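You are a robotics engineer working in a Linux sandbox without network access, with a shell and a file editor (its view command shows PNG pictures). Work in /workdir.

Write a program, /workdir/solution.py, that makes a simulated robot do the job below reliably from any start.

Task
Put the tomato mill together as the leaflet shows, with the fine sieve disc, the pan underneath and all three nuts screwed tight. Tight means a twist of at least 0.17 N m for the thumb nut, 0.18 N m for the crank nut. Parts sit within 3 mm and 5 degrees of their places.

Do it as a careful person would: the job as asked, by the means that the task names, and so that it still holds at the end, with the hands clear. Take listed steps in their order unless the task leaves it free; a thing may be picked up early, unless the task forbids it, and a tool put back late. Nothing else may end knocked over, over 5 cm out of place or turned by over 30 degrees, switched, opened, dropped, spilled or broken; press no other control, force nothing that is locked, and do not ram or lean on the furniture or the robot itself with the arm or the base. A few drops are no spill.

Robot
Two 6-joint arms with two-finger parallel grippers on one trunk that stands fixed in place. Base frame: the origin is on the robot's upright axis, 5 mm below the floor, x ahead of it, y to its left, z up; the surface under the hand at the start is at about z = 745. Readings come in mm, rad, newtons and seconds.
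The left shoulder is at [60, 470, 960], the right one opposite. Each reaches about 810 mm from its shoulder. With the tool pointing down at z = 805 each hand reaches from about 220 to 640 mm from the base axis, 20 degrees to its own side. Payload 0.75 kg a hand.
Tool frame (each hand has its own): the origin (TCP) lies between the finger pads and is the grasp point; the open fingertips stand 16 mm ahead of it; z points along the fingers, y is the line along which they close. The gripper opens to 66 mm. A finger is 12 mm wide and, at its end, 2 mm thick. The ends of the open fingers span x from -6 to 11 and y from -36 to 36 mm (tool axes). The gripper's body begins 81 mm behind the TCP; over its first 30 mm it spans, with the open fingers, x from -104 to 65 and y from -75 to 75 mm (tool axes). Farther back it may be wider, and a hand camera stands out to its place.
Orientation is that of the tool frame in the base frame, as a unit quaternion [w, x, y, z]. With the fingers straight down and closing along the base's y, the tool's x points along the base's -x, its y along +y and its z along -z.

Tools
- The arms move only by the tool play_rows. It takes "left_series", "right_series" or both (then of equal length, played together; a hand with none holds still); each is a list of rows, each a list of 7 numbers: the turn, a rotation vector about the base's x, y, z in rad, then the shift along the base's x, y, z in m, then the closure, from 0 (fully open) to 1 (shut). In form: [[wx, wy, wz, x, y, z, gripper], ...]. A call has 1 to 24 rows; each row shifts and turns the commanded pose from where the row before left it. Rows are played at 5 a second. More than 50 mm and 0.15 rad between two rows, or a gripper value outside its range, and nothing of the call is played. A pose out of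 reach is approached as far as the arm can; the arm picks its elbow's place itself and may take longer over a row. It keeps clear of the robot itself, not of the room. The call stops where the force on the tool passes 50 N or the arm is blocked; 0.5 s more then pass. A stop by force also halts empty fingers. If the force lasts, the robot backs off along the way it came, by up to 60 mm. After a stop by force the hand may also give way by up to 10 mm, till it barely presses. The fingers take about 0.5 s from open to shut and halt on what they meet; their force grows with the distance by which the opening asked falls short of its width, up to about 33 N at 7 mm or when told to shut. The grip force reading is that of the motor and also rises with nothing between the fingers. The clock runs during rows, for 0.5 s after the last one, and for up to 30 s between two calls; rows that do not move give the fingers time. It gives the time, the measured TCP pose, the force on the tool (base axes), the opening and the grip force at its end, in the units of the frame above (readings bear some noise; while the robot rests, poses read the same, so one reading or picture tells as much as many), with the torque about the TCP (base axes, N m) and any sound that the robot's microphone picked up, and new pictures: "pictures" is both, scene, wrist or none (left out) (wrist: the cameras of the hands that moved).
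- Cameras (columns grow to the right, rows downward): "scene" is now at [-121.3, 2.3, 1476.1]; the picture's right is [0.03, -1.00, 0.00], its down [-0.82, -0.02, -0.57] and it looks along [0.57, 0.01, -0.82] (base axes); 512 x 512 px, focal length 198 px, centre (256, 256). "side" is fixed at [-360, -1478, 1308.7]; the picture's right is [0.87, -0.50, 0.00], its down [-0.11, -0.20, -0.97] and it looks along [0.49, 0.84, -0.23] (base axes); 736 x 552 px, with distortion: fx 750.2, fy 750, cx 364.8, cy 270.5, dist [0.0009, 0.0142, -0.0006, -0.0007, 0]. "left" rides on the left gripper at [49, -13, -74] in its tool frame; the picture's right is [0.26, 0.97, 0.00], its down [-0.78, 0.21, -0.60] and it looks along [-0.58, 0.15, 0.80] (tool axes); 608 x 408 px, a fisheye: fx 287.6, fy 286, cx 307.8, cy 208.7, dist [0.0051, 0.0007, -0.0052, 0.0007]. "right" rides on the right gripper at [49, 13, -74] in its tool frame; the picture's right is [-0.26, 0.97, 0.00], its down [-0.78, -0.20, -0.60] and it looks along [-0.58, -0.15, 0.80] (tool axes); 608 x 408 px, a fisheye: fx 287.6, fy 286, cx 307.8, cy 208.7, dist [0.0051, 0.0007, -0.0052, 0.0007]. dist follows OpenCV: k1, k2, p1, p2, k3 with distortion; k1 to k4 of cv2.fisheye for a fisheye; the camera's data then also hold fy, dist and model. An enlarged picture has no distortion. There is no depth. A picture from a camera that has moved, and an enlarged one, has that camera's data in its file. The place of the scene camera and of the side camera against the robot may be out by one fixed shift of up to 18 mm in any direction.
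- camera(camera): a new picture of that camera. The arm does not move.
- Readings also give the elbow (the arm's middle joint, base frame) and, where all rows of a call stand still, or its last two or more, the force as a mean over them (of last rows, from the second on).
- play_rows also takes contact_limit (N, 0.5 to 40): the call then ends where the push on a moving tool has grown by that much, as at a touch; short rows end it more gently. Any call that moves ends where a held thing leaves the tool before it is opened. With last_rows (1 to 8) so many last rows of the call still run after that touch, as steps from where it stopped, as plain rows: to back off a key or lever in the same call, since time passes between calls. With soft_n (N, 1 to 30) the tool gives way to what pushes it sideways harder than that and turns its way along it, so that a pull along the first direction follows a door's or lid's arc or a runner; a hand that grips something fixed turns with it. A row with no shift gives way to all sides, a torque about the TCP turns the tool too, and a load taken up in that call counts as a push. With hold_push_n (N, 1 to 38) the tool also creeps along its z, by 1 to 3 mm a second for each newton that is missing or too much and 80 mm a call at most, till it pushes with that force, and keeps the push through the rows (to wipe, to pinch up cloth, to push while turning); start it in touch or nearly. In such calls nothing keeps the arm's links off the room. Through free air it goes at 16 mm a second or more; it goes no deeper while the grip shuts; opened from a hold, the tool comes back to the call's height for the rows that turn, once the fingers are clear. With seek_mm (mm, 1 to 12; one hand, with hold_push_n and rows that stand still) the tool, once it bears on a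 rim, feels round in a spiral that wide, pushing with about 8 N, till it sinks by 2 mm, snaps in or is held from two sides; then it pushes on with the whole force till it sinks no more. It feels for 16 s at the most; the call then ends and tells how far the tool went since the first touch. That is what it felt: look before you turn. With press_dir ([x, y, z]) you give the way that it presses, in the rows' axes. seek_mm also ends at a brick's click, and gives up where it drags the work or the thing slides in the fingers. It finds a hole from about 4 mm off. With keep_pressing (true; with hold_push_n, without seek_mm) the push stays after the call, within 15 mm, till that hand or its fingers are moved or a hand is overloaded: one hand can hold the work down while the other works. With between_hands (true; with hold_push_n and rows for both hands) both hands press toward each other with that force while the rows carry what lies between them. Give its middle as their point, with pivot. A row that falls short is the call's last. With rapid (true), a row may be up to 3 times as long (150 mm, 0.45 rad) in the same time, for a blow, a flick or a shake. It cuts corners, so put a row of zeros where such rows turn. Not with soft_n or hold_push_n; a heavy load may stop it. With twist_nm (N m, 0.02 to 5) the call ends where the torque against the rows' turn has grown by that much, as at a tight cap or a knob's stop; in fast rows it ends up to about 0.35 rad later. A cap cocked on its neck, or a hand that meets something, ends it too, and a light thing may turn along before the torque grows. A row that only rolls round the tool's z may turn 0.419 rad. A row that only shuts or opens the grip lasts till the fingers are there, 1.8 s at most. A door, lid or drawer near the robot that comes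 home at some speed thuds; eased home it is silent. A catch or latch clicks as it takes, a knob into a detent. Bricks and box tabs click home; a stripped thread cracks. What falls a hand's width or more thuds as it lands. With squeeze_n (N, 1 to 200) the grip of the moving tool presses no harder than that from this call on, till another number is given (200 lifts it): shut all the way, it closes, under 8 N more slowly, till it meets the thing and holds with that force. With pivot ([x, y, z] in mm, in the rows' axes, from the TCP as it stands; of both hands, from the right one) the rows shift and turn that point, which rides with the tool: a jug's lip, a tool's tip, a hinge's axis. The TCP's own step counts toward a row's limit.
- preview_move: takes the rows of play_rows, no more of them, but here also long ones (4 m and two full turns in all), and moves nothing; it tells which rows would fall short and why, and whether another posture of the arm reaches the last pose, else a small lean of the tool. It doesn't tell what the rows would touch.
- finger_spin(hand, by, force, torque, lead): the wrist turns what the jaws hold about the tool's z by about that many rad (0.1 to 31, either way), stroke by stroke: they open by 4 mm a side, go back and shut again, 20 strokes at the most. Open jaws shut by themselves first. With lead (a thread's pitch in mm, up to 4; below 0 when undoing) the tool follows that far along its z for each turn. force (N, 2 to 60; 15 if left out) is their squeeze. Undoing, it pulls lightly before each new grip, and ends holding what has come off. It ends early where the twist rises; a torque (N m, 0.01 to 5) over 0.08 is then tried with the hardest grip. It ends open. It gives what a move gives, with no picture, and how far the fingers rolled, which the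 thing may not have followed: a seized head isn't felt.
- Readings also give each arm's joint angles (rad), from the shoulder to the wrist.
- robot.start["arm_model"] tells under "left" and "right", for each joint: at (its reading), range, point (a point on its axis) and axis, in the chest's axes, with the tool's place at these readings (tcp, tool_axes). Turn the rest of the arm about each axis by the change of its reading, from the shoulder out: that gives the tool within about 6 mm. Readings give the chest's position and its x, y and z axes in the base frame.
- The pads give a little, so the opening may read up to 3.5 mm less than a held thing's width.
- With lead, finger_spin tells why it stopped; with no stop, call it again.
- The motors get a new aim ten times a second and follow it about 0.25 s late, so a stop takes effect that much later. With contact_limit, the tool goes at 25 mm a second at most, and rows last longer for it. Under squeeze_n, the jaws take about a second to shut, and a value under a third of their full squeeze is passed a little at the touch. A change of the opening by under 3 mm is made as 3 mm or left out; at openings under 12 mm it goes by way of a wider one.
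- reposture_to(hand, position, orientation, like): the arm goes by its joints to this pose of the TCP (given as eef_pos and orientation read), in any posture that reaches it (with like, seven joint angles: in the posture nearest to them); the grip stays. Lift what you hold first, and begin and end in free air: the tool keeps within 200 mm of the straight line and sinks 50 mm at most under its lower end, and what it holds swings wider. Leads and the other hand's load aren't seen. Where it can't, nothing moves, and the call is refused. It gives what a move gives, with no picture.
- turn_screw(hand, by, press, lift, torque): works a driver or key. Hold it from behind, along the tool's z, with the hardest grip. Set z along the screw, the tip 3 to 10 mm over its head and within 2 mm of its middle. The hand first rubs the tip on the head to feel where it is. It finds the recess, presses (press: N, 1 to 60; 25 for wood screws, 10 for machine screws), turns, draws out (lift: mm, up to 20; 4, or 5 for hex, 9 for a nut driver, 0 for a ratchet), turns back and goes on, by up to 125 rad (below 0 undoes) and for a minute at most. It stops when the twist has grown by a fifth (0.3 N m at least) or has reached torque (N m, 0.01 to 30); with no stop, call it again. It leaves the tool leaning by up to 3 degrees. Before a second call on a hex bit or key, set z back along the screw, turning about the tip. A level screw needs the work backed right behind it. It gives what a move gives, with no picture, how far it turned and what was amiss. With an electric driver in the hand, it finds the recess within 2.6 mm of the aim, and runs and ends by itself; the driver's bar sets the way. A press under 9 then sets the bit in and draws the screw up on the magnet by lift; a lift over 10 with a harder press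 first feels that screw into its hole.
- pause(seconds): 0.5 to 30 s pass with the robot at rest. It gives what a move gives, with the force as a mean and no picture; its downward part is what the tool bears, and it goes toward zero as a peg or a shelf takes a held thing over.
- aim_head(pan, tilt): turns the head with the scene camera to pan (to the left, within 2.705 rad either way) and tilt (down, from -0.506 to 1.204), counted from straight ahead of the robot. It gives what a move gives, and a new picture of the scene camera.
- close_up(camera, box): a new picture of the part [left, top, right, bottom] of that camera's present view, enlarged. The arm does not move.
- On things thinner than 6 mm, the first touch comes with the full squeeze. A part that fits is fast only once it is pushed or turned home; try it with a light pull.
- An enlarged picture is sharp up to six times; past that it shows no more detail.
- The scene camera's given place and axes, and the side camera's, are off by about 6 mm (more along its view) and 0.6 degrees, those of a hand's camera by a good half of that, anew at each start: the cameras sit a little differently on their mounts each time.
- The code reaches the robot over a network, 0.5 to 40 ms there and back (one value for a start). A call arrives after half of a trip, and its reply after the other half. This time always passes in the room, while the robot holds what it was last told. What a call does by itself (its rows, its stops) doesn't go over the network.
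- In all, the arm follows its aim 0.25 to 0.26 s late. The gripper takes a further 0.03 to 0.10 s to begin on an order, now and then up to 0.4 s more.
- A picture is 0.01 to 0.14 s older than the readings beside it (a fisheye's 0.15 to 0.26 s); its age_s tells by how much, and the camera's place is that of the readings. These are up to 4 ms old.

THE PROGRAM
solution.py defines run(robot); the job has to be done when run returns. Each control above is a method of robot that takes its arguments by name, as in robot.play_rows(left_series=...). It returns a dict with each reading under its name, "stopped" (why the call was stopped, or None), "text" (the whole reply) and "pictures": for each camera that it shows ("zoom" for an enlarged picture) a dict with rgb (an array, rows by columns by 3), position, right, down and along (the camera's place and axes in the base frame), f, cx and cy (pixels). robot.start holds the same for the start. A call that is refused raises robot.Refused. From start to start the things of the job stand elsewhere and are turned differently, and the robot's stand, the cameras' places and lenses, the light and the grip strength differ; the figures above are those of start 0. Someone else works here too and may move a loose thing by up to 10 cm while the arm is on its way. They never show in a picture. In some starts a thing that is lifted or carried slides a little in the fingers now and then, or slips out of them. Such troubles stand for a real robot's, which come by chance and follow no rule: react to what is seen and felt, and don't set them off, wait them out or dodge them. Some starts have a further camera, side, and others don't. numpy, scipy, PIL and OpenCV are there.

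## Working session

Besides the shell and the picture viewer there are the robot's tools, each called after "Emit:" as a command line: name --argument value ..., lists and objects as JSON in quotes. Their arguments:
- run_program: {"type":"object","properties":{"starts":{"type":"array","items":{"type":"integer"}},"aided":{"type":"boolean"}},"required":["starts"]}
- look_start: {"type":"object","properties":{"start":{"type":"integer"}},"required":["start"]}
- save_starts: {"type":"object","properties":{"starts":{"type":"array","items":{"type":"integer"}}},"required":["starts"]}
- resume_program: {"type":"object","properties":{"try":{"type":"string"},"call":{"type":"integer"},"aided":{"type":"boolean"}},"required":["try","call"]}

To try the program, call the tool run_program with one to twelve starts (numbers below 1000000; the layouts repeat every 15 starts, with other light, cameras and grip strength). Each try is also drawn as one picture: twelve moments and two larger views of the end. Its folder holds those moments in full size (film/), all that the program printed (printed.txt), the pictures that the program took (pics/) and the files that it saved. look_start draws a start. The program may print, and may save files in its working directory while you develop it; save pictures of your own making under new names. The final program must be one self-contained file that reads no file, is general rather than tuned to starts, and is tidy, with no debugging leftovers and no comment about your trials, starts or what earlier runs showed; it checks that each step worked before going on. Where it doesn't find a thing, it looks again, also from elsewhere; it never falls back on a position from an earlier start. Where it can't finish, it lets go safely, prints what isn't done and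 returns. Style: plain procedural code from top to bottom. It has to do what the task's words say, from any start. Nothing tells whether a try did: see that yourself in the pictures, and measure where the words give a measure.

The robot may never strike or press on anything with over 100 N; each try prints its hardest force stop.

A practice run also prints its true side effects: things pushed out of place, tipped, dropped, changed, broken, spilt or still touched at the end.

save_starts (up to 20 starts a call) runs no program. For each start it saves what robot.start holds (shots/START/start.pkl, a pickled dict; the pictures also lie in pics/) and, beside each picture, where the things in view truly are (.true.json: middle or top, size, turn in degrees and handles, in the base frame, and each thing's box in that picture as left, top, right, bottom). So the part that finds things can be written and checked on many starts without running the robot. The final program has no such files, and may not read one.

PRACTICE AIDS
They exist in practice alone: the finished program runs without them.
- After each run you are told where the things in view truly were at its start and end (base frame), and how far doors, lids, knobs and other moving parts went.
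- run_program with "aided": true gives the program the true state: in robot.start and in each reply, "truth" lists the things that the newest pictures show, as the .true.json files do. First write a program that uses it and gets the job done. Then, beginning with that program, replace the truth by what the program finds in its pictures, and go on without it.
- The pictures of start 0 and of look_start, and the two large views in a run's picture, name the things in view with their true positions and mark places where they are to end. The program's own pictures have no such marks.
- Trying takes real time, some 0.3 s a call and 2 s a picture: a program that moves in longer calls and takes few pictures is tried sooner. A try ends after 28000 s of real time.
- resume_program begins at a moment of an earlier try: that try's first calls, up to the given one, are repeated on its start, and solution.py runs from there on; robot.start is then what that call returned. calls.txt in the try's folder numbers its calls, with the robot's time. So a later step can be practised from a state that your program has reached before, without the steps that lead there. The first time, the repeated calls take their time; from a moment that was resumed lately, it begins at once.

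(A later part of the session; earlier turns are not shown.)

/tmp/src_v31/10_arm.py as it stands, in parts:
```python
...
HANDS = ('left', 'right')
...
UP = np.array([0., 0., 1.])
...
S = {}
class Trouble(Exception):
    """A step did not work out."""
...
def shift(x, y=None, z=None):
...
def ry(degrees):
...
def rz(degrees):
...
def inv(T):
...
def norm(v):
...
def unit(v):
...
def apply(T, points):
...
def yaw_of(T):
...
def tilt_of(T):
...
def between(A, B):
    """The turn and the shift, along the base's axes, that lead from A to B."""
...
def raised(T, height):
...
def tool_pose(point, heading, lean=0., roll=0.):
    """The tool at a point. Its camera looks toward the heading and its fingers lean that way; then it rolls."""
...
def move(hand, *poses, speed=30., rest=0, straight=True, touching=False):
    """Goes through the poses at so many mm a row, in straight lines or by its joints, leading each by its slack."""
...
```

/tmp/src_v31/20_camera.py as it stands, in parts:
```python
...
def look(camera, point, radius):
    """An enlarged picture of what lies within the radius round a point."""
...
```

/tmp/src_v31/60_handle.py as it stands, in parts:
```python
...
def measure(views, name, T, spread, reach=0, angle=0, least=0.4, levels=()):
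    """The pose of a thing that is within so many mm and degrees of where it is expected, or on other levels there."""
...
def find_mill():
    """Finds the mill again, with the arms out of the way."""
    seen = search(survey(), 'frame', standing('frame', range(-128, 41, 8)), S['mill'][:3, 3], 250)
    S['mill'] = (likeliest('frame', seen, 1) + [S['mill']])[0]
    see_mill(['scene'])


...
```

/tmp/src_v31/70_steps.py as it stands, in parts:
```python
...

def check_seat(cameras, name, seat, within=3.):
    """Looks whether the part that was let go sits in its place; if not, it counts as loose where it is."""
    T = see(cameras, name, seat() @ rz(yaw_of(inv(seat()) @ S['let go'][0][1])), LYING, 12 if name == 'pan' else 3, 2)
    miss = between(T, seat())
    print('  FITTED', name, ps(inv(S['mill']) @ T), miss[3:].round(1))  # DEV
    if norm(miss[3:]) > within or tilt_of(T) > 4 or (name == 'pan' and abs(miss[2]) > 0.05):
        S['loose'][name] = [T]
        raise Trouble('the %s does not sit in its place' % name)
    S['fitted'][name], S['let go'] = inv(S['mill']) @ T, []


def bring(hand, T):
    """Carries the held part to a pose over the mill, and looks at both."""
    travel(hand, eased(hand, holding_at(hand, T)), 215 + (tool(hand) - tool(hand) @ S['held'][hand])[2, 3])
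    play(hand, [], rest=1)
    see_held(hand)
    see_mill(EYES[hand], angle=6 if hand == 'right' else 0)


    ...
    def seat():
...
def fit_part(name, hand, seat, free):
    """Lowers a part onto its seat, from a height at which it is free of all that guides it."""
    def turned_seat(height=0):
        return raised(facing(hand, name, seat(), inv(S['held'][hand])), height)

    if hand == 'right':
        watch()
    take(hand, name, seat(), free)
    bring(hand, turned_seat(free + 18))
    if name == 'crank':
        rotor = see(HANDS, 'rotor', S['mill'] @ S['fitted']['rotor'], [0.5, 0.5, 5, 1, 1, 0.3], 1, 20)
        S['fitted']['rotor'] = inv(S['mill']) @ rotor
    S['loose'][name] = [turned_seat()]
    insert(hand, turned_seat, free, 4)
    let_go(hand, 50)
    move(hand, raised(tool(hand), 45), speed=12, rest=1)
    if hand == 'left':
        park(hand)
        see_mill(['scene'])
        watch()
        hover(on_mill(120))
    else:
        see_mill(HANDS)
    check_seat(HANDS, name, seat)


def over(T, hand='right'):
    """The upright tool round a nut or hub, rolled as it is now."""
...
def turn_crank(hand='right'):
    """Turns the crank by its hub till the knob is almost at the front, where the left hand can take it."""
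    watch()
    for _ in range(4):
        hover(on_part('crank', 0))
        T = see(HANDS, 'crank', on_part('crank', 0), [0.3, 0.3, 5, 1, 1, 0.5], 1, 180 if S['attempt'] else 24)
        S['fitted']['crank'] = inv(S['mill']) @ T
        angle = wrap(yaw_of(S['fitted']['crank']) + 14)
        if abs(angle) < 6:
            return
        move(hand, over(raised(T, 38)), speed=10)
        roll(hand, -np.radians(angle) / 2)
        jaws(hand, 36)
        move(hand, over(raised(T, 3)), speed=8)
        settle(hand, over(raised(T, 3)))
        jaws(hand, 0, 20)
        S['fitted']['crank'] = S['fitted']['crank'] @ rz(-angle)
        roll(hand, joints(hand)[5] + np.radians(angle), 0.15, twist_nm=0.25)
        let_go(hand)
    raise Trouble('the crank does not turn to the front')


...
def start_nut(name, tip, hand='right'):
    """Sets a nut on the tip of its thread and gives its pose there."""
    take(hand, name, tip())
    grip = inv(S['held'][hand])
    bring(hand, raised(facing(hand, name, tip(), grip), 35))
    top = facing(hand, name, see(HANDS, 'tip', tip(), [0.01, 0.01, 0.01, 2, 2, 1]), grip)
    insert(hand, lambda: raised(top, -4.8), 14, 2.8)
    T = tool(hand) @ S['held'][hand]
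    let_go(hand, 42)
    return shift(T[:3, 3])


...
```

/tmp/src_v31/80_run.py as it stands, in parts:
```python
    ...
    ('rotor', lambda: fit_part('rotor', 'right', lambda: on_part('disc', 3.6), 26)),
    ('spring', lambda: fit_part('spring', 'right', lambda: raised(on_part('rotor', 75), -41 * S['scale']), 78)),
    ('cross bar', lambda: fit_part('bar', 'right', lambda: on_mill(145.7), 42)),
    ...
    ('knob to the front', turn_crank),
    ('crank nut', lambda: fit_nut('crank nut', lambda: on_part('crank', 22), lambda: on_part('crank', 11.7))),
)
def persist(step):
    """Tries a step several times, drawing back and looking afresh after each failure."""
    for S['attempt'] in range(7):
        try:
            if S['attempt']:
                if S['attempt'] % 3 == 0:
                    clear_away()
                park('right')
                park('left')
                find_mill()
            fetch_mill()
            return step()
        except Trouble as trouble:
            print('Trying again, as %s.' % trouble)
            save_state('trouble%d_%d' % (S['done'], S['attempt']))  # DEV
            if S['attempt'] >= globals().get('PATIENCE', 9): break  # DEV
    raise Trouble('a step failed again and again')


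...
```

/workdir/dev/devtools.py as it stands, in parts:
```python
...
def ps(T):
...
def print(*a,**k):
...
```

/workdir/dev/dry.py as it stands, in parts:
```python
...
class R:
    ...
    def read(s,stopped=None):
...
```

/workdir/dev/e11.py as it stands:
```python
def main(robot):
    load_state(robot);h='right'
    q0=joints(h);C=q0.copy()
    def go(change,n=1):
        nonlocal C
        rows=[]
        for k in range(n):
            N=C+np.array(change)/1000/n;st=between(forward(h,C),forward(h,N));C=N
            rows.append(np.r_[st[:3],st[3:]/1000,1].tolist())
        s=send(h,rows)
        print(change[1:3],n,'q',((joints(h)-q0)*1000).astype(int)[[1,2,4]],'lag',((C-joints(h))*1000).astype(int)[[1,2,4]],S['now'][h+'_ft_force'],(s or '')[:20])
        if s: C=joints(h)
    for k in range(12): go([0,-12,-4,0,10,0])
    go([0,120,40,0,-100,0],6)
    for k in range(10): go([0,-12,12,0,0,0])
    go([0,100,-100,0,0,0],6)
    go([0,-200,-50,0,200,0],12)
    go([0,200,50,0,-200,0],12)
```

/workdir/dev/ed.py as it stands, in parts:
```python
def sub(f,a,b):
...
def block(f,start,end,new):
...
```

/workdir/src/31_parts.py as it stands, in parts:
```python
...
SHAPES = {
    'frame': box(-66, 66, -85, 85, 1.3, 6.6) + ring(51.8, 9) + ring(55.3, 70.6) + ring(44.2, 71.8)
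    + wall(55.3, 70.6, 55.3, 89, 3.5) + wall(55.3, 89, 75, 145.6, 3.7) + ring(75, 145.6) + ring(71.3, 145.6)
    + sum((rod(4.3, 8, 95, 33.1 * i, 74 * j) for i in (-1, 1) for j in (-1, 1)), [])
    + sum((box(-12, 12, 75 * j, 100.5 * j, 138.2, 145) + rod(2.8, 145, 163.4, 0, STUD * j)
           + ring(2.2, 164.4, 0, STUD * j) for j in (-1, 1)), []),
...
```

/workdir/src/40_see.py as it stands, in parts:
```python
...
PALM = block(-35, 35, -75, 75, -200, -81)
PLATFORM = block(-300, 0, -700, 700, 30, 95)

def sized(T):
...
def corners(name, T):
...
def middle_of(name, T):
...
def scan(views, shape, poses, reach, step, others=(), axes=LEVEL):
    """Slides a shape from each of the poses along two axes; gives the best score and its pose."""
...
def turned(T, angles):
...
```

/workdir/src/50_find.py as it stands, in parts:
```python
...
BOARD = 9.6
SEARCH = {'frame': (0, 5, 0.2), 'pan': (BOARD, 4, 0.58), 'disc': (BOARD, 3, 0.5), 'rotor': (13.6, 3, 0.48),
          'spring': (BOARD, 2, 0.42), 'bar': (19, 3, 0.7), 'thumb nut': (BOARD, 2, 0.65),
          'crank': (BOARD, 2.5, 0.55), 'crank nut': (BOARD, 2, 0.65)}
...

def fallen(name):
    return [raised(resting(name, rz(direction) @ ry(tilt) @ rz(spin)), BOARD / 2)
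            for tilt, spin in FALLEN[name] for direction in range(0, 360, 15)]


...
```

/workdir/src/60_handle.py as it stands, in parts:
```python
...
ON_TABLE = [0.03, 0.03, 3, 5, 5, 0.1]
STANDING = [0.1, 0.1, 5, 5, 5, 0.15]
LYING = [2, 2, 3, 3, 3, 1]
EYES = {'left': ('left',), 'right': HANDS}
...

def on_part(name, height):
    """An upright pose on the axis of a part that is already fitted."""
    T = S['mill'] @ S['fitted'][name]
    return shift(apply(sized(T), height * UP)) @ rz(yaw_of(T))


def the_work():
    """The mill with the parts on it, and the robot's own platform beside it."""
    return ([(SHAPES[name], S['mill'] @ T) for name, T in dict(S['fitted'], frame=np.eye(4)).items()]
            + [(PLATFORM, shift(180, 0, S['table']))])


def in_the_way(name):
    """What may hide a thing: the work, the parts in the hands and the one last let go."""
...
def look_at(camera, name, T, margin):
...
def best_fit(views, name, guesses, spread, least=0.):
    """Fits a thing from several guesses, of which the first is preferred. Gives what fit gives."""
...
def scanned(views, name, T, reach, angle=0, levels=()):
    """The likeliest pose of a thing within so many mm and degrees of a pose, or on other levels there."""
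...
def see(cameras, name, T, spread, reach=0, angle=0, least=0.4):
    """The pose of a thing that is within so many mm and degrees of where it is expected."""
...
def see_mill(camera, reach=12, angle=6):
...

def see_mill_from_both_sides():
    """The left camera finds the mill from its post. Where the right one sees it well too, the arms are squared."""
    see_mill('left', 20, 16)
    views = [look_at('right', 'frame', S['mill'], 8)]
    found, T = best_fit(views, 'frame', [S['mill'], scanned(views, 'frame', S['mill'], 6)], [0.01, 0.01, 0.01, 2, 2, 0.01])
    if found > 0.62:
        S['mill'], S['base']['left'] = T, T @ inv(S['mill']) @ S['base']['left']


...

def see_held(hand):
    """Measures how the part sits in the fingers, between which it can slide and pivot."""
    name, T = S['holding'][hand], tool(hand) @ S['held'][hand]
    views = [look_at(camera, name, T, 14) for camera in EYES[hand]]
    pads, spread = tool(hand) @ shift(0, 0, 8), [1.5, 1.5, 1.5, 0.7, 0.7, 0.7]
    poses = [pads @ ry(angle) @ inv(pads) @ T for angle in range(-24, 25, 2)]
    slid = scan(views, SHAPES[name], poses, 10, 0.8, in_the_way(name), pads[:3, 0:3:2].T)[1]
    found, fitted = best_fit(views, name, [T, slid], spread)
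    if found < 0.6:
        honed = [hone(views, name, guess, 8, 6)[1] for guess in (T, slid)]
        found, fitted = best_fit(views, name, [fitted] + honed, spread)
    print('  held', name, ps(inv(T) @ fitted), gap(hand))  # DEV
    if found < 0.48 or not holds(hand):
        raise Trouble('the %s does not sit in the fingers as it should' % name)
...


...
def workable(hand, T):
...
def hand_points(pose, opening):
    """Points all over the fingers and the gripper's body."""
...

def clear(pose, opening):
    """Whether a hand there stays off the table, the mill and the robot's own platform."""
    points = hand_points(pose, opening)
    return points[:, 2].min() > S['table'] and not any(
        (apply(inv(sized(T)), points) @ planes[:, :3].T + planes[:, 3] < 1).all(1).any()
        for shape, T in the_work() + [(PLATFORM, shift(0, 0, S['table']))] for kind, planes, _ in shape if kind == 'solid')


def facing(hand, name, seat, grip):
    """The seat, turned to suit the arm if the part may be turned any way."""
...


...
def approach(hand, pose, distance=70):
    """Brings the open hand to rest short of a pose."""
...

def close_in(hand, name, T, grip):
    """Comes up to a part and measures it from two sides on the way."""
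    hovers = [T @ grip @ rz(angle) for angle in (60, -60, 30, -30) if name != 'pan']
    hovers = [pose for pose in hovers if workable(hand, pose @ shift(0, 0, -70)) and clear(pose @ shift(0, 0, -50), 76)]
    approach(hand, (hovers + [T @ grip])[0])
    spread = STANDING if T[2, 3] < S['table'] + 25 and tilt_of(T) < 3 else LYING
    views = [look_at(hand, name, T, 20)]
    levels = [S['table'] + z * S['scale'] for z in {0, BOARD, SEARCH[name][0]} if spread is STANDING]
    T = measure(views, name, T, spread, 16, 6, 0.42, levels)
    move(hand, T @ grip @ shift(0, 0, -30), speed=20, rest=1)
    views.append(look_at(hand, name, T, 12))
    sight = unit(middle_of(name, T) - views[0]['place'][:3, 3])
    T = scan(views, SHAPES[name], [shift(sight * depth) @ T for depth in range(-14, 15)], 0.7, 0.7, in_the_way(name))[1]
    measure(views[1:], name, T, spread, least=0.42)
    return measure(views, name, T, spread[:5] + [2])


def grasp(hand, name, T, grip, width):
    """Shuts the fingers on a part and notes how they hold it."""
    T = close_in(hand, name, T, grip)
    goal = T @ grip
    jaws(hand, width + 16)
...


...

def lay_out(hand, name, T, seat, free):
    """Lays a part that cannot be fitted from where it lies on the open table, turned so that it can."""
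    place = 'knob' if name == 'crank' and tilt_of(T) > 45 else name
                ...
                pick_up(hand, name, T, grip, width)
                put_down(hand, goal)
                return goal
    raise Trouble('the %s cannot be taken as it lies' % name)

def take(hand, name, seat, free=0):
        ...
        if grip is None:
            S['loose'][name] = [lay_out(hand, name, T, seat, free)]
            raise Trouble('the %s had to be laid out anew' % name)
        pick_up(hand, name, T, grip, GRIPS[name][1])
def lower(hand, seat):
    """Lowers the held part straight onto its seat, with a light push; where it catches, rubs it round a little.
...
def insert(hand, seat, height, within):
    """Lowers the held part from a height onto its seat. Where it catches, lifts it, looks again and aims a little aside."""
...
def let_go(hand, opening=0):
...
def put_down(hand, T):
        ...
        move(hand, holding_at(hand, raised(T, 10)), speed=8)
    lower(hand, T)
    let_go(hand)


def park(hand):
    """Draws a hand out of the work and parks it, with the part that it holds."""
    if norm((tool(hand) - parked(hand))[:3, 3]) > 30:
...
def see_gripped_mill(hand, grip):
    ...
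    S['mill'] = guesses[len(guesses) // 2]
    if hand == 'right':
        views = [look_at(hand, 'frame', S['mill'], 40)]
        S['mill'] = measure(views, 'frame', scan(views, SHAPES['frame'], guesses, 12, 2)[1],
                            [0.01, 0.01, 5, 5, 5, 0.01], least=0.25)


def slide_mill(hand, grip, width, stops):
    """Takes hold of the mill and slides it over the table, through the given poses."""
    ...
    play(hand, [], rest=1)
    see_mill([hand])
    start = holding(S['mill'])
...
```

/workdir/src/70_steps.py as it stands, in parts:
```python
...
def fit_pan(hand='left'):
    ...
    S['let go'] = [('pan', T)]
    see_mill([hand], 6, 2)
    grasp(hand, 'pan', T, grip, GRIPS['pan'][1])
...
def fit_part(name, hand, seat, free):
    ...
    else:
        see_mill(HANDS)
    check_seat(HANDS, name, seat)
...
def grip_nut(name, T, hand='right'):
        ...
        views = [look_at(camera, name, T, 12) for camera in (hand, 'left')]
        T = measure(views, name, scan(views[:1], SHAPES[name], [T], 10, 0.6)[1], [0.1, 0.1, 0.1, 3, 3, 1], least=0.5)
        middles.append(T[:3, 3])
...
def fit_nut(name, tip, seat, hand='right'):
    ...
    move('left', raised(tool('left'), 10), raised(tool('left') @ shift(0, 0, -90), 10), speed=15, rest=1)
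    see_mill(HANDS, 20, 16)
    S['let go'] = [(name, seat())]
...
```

```bash
cd /workdir && cat > /tmp/e.py <<'E'
exec(open('/workdir/dev/ed.py').read())
sub('40_see.py','PLATFORM = block(-300, 0, -700, 700, 30, 95)','PLATFORM = block(-300, 0, -700, 700, 0, 55)')
sub('60_handle.py',"shift(180, 0, S['table'])","shift(180, 0, 783)")
block('60_handle.py','def clear(pose','def facing','''def clear(pose, opening):
    """Whether a hand there stays off the table and the work."""
    points = hand_points(pose, opening)
    return points[:, 2].min() > S['table'] and not any(
        (apply(inv(sized(T)), points) @ planes[:, :3].T + planes[:, 3] < 3).all(1).any()
        for shape, T in the_work() for kind, planes, _ in shape if kind == 'solid')


''')
block('60_handle.py','def close_in','def grasp','''def close_in(hand, name, T, grip):
    """Comes up to a part and measures it from two sides on the way."""
    hovers = [T @ grip @ rz(angle) for angle in (60, -60, 30, -30) if name != 'pan']
    hovers = [pose for pose in hovers if workable(hand, pose @ shift(0, 0, -70)) and clear(pose @ shift(0, 0, -50), 76)]
    approach(hand, (hovers + [T @ grip])[0])
    spread = STANDING if T[2, 3] < S['table'] + 25 and tilt_of(T) < 3 else LYING
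    views = [look_at(hand, name, T, 20)]
    levels = [S['table'] + z * S['scale'] for z in {0, BOARD, SEARCH[name][0]} if spread is STANDING]
    guesses = [scanned(views, name, T, 16, 6, others) for others in ([], levels)]
    T = best_fit(views, name, guesses + [T], spread, 0.42)[1]
    move(hand, T @ grip @ shift(0, 0, -30), speed=20, rest=1)
    views.append(look_at(hand, name, T, 12))
    sight = unit(middle_of(name, T) - views[0]['place'][:3, 3])
    poses = [shift(sight * depth) @ T for depth in range(-13, 14)]
    guesses = [scan(views, SHAPES[name], poses[k:k + 9], 0.7, 0.7, in_the_way(name))[1] for k in (9, 0, 18)]
    T = best_fit(views, name, [T] + guesses, spread[:5] + [1])[1]
    best_fit(views[1:], name, [T], spread, 0.42)
    return above_table(name, T)


''')
sub('60_handle.py','''        S['mill'] = measure(views, 'frame', scan(views, SHAPES['frame'], guesses, 12, 2)[1],
                            [0.01, 0.01, 5, 5, 5, 0.01], least=0.25)''','''        guess = scan(views, SHAPES['frame'], guesses, 12, 2, in_the_way('frame'))[1]
        S['mill'] = best_fit(views, 'frame', [guess], ON_TABLE, 0.25)[1]''')
sub('60_handle.py','see_mill([hand])','see_mill(hand)')
sub('60_handle.py','''    lower(hand, T)
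    let_go(hand)


def park''','''    lower(hand, T)
    let_go(hand)
    S['loose'].setdefault(S['holding'][hand], []).insert(0, T)


def park''')
sub('60_handle.py','''                put_down(hand, goal)
                return goal''','''                return put_down(hand, goal)''')
sub('60_handle.py','''            S['loose'][name] = [lay_out(hand, name, T, seat, free)]
''','''            lay_out(hand, name, T, seat, free)
''')
sub('50_find.py','def fallen(name):','''def above_table(name, T):
    return raised(T, max(S['table'] - corners(name, T)[:, 2].min(), 0))


def fallen(name):''')
sub('70_steps.py',"""    see_held(hand)
    see_mill(EYES[hand], angle=6 if hand == 'right' else 0)""","""    if hand == 'right':
        see_mill_from_both_sides()
    see_held(hand)
    if hand == 'left':
        see_mill(hand, angle=0)""")
sub('70_steps.py',"see_mill([hand], 6, 2)","see_mill(hand, 6, 2)")
sub('70_steps.py',"see_mill([hand])","see_mill(hand)")
sub('70_steps.py',"see_mill(['scene'])","see_mill('scene')")
sub('70_steps.py',"see_mill(HANDS)","see_mill_from_both_sides()")
sub('70_steps.py',"see_mill(HANDS)","see_mill_from_both_sides()")
sub('70_steps.py',"see_mill(HANDS, 20, 16)","see_mill_from_both_sides()")
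sub('70_steps.py',"T = measure(views, name, scan(views[:1], SHAPES[name], [T], 10, 0.6)[1], [0.1, 0.1, 0.1, 3, 3, 1], least=0.5)","T = best_fit(views, name, [scanned(views[:1], name, T, 10), T], [0.1, 0.1, 0.1, 3, 3, 1], 0.5)[1]")
E
python3 /tmp/e.py; sed -n '/^def see_gripped_mill/,$p' src/60_handle.py
```

```text
def see_gripped_mill(hand, grip):
    """Finds the mill, which can pivot between the fingers that hold it."""
    pivot = shift(*tool(hand)[:2, 3], S['table']) @ rz(yaw_of(tool(hand) @ inv(grip)))
    guesses = [T @ shift(*-grip[:2, 3], 0) for T in turned(pivot, range(-24, 25, 2))]
    S['mill'] = guesses[len(guesses) // 2]
    if hand == 'right':
        views = [look_at(hand, 'frame', S['mill'], 40)]
        guess = scan(views, SHAPES['frame'], guesses, 12, 2, in_the_way('frame'))[1]
        S['mill'] = best_fit(views, 'frame', [guess], ON_TABLE, 0.25)[1]


def slide_mill(hand, grip, width, stops):
    """Takes hold of the mill and slides it over the table, through the given poses."""
    def holding(T):
        return eased(hand, T @ grip, (T @ grip)[:3, 1])

    start = holding(S['mill'])
    jaws(hand, 66)
    travel(hand, eased(hand, start @ shift(0, 0, -50)), OVER_ALL)
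    play(hand, [], rest=1)
    see_mill(hand)
    start = holding(S['mill'])
    jaws(hand, width + 26)
    move(hand, start, speed=10)
    settle(hand, start, 1.5, 2, 2)
    if abs(jaws(hand, 0) - width) > 4:
        raise Trouble('the fingers did not get hold of the mill')
    for stop in stops:
        aim = stop
        for _ in range(2 if stop is stops[-1] else 1):
            move(hand, *[holding(stepped(S['mill'], between(S['mill'], aim) * k)) for k in np.linspace(0.2, 1, 5)],
                 speed=7, rest=3, touching=True)
            see_gripped_mill(hand, grip)
            miss = between(S['mill'], stop)
            if norm(miss[3:]) < 8 and abs(miss[2]) < 0.09:
                break
            aim = stepped(aim, 0.7 * miss)
    park(hand)
    find_mill()


def fetch_mill():
    """Brings the mill to where an upright tool reaches all of it, its open front toward the left arm."""
    work = shift(285, -38, S['table']) @ rz(-92)
    for _ in range(5):
        mill, miss = S['mill'], between(S['mill'], work)
        if norm(miss[3:]) < (28 if S['fitted'] else 15) and abs(miss[2]) < (0.3 if S['fitted'] else 0.15):
            return
        clear_away()
        unturned = abs(yaw_of(mill)) < 45
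        if unturned and mill[0, 3] > 330:
            slide_mill('left', wall_grip(165, 73.9, 146.6, 22, -90), 5.5,
                       [mill @ shift((290 - mill[0, 3]) / mill[0, 0], 0, 0)])
        else:
            sideways = [shift(miss[3:] + [10, -10, 0]) @ mill] if unturned and norm(miss[3:]) > 30 else []
            slide_mill('right', tool_pose(np.array([0, -85, 147]) * S['scale'], 90), 24 * S['scale'], sideways + [work])
    raise Trouble('the mill could not be brought within reach')
```

```bash
cd /workdir && cat > /tmp/e.py <<'E'
exec(open('/workdir/dev/ed.py').read())
sub('60_handle.py','''    """Finds the mill, which can pivot between the fingers that hold it."""''','''    """Finds the mill, which can pivot between the fingers that hold it. The camera sees it only from the right ear."""''')
sub('60_handle.py','''    if hand == 'right':
        views = [look_at(hand, 'frame', S['mill'], 40)]''','''    if grip[1, 3] < 0:
        views = [look_at(hand, 'frame', S['mill'], 40)]''')
sub('60_handle.py','''            slide_mill('right', tool_pose(np.array([0, -85, 147]) * S['scale'], 90), 24 * S['scale'], sideways + [work])''','''            ears = np.array([[0, -85, 147], [0, 85, 147]])[:1 if unturned else 2] * S['scale']
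            ear = ears[norm(apply(work, ears) - apply(mill, ears)).argmax()]
            slide_mill('right', tool_pose(ear, 90), 24 * S['scale'], sideways + [work])''')
sub('60_handle.py','''def on_part(name, height):
    """An upright pose on the axis of a part that is already fitted."""
    T = S['mill'] @ S['fitted'][name]
    return shift(apply(sized(T), height * UP)) @ rz(yaw_of(T))''','''def on_part(name, height, above=0.):
    """An upright pose at, or straight above, a point on the axis of a part that is already fitted."""
    T = S['mill'] @ S['fitted'][name]
    return shift(apply(sized(T), height * UP) + above * S['scale'] * UP) @ rz(yaw_of(T))''')
sub('70_steps.py',"lambda: raised(on_part('rotor', 75), -41 * S['scale'])","lambda: on_part('rotor', 75, -41)")
sub('70_steps.py',"lambda: on_part('crank', 22), lambda: on_part('crank', 11.7)","lambda: on_part('crank', 6, 15.5), lambda: on_part('crank', 6, 5.5)")
sub('70_steps.py',"bring(hand, turned_seat(free + 18))","bring(hand, turned_seat(free + (18 if hand == 'right' else 65)))")
block('70_steps.py','def check_seat','def bring','''SAG = ry(-3.5)


def check_seat(cameras, name, seat, within=3.):
    """Looks whether the part that was let go sits in its place; if not, it counts as loose where it is.
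    The crank sags until its nut is on."""
    T = seat() @ rz(yaw_of(inv(seat()) @ S['let go'][0][1]))
    expected = T @ SAG if name == 'crank' else T
    T = see(cameras, name, expected, LYING, 12 if name == 'pan' else 4, 4)
    miss = between(T, seat())
    print('  FITTED', name, ps(inv(S['mill']) @ T), miss[3:].round(1))  # DEV
    if norm(miss[3:]) > within or tilt_of(inv(expected) @ T) > 4 or (name == 'pan' and abs(miss[2]) > 0.05):
        S['loose'][name] = [T]
        raise Trouble('the %s does not sit in its place' % name)
    S['fitted'][name], S['let go'] = inv(S['mill']) @ T, []


''')
sub('70_steps.py',"""    check_seat(HANDS, name, seat)


def over""","""    check_seat(HANDS, name, seat, 4 if name in ('spring', 'crank') else 3)


def over""")
sub('70_steps.py',"""        T = see(HANDS, 'crank', on_part('crank', 0), [0.3, 0.3, 5, 1, 1, 0.5], 1, 180 if S['attempt'] else 24)
""","""        views = [look(camera, on_part('crank', 15)[:3, 3], 70) for camera in HANDS]
        poses = [T @ SAG for T in turned(on_part('crank', 0), range(0, 360, 2))]
        T = best_fit(views, 'crank', [scan(views, SHAPES['crank'], poses, 2, 1)[1], poses[0]], LYING, 0.45)[1]
""")
sub('70_steps.py',"see(HANDS, 'tip', tip(), [0.01, 0.01, 0.01, 2, 2, 1])","see(HANDS, 'tip', tip(), [0.01, 0.01, 0.01, 2, 2, 1], 2)")
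sub('80_run.py',"range(7)","range(10)")
sub('80_run.py',"S['attempt'] % 3 == 0","S['attempt'] % 2 == 0")
E
python3 /tmp/e.py; grep -h "see tip" runs/031_start*/out.txt | awk '{print $6,$7,$8,$9}' | grep " 1[78]" ; grep -h "see crank \[.*, " runs/031_start*/out.txt | grep "yaw -[0-9]" | grep " 1[56]" | cut -c1-80
```

```text
0.76 [0.8 0.3 181.8
0.71 [0.3 0.3 180.6
0.67 [0.7 -90.5 170.4
0.75 [0.0 90.4 170.3
0.79 [-1.5 -0.3 185.7
0.66 [-1.6 1.6 183.9
0.74 [1.2 -0.4 178.2
0.69 [-0.9 1.2 178.9
965   see crank [244, 245] 0.54 [1.2 -0.2 160.0 yaw -13.3 tilt 0.0 0.3]
941   see crank [247, 248] 0.62 [-0.0 0.1 159.2 yaw -11.0 tilt 0.2 0.1]
925   see crank [223, 224] 0.54 [-1.5 -0.8 163.6 yaw -13.1 tilt 0.0 0.1]
1033   see crank [257, 258] 0.49 [-1.4 0.9 162.3 yaw -11.5 tilt -0.5 0.1]
979   see crank [244, 245] 0.54 [1.3 -0.7 157.6 yaw -8.0 tilt -0.2 0.2]
1017   see crank [250, 251] 0.54 [-0.3 0.7 157.6 yaw -13.6 tilt -0.1 0.0]Traceback (most recent call last):
  File "/tmp/e.py", line 16, in <module>
    sub('70_steps.py',"lambda: raised(on_part('rotor', 75), -41 * S['scale'])","lambda: on_part('rotor', 75, -41)")
    ~~~^^^^^^^^^^^^^^^^^^^^^^^^^^^^^^^^^^^^^^^^^^^^^^^^^^^^^^^^^^^^^^^^^^^^^^^^^^^^^^^^^^^^^^^^^^^^^^^^^^^^^^^^^^^^
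  File "<string>", line 2, in sub
AssertionError: ('/workdir/src/70_steps.py', "lambda: raised(on_part('rotor', 75), -41 * S['scale'])")
```

```bash
cd /workdir && wc -l src/* && cat /tmp/e.py
```

```text
  311 src/10_arm.py
  195 src/20_camera.py
   78 src/30_shapes.py
   32 src/31_parts.py
  238 src/40_see.py
  120 src/50_find.py
  430 src/60_handle.py
  232 src/70_steps.py
   58 src/80_run.py
 1694 total
exec(open('/workdir/dev/ed.py').read())
sub('60_handle.py','''    """Finds the mill, which can pivot between the fingers that hold it."""''','''    """Finds the mill, which can pivot between the fingers that hold it. The camera sees it only from the right ear."""''')
sub('60_handle.py','''    if hand == 'right':
        views = [look_at(hand, 'frame', S['mill'], 40)]''','''    if grip[1, 3] < 0:
        views = [look_at(hand, 'frame', S['mill'], 40)]''')
sub('60_handle.py','''            slide_mill('right', tool_pose(np.array([0, -85, 147]) * S['scale'], 90), 24 * S['scale'], sideways + [work])''','''            ears = np.array([[0, -85, 147], [0, 85, 147]])[:1 if unturned else 2] * S['scale']
            ear = ears[norm(apply(work, ears) - apply(mill, ears)).argmax()]
            slide_mill('right', tool_pose(ear, 90), 24 * S['scale'], sideways + [work])''')
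sub('60_handle.py','''def on_part(name, height):
    """An upright pose on the axis of a part that is already fitted."""
    T = S['mill'] @ S['fitted'][name]
    return shift(apply(sized(T), height * UP)) @ rz(yaw_of(T))''','''def on_part(name, height, above=0.):
    """An upright pose at, or straight above, a point on the axis of a part that is already fitted."""
    T = S['mill'] @ S['fitted'][name]
    return shift(apply(sized(T), height * UP) + above * S['scale'] * UP) @ rz(yaw_of(T))''')
sub('70_steps.py',"lambda: raised(on_part('rotor', 75), -41 * S['scale'])","lambda: on_part('rotor', 75, -41)")
sub('70_steps.py',"lambda: on_part('crank', 22), lambda: on_part('crank', 11.7)","lambda: on_part('crank', 6, 15.5), lambda: on_part('crank', 6, 5.5)")
sub('70_steps.py',"bring(hand, turned_seat(free + 18))","bring(hand, turned_seat(free + (18 if hand == 'right' else 65)))")
block('70_steps.py','def check_seat','def bring','''SAG = ry(-3.5)


def check_seat(cameras, name, seat, within=3.):
    """Looks whether the part that was let go sits in its place; if not, it counts as loose where it is.
    The crank sags until its nut is on."""
    T = seat() @ rz(yaw_of(inv(seat()) @ S['let go'][0][1]))
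    expected = T @ SAG if name == 'crank' else T
    T = see(cameras, name, expected, LYING, 12 if name == 'pan' else 4, 4)
    miss = between(T, seat())
    print('  FITTED', name, ps(inv(S['mill']) @ T), miss[3:].round(1))  # DEV
    if norm(miss[3:]) > within or tilt_of(inv(expected) @ T) > 4 or (name == 'pan' and abs(miss[2]) > 0.05):
        S['loose'][name] = [T]
        raise Trouble('the %s does not sit in its place' % name)
    S['fitted'][name], S['let go'] = inv(S['mill']) @ T, []


''')
sub('70_steps.py',"""    check_seat(HANDS, name, seat)


def over""","""    check_seat(HANDS, name, seat, 4 if name in ('spring', 'crank') else 3)


def over""")
sub('70_steps.py',"""        T = see(HANDS, 'crank', on_part('crank', 0), [0.3, 0.3, 5, 1, 1, 0.5], 1, 180 if S['attempt'] else 24)
""","""        views = [look(camera, on_part('crank', 15)[:3, 3], 70) for camera in HANDS]
        poses = [T @ SAG for T in turned(on_part('crank', 0), range(0, 360, 2))]
        T = best_fit(views, 'crank', [scan(views, SHAPES['crank'], poses, 2, 1)[1], poses[0]], LYING, 0.45)[1]
""")
sub('70_steps.py',"see(HANDS, 'tip', tip(), [0.01, 0.01, 0.01, 2, 2, 1])","see(HANDS, 'tip', tip(), [0.01, 0.01, 0.01, 2, 2, 1], 2)")
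sub('80_run.py',"range(7)","range(10)")
sub('80_run.py',"S['attempt'] % 3 == 0","S['attempt'] % 2 == 0")
```

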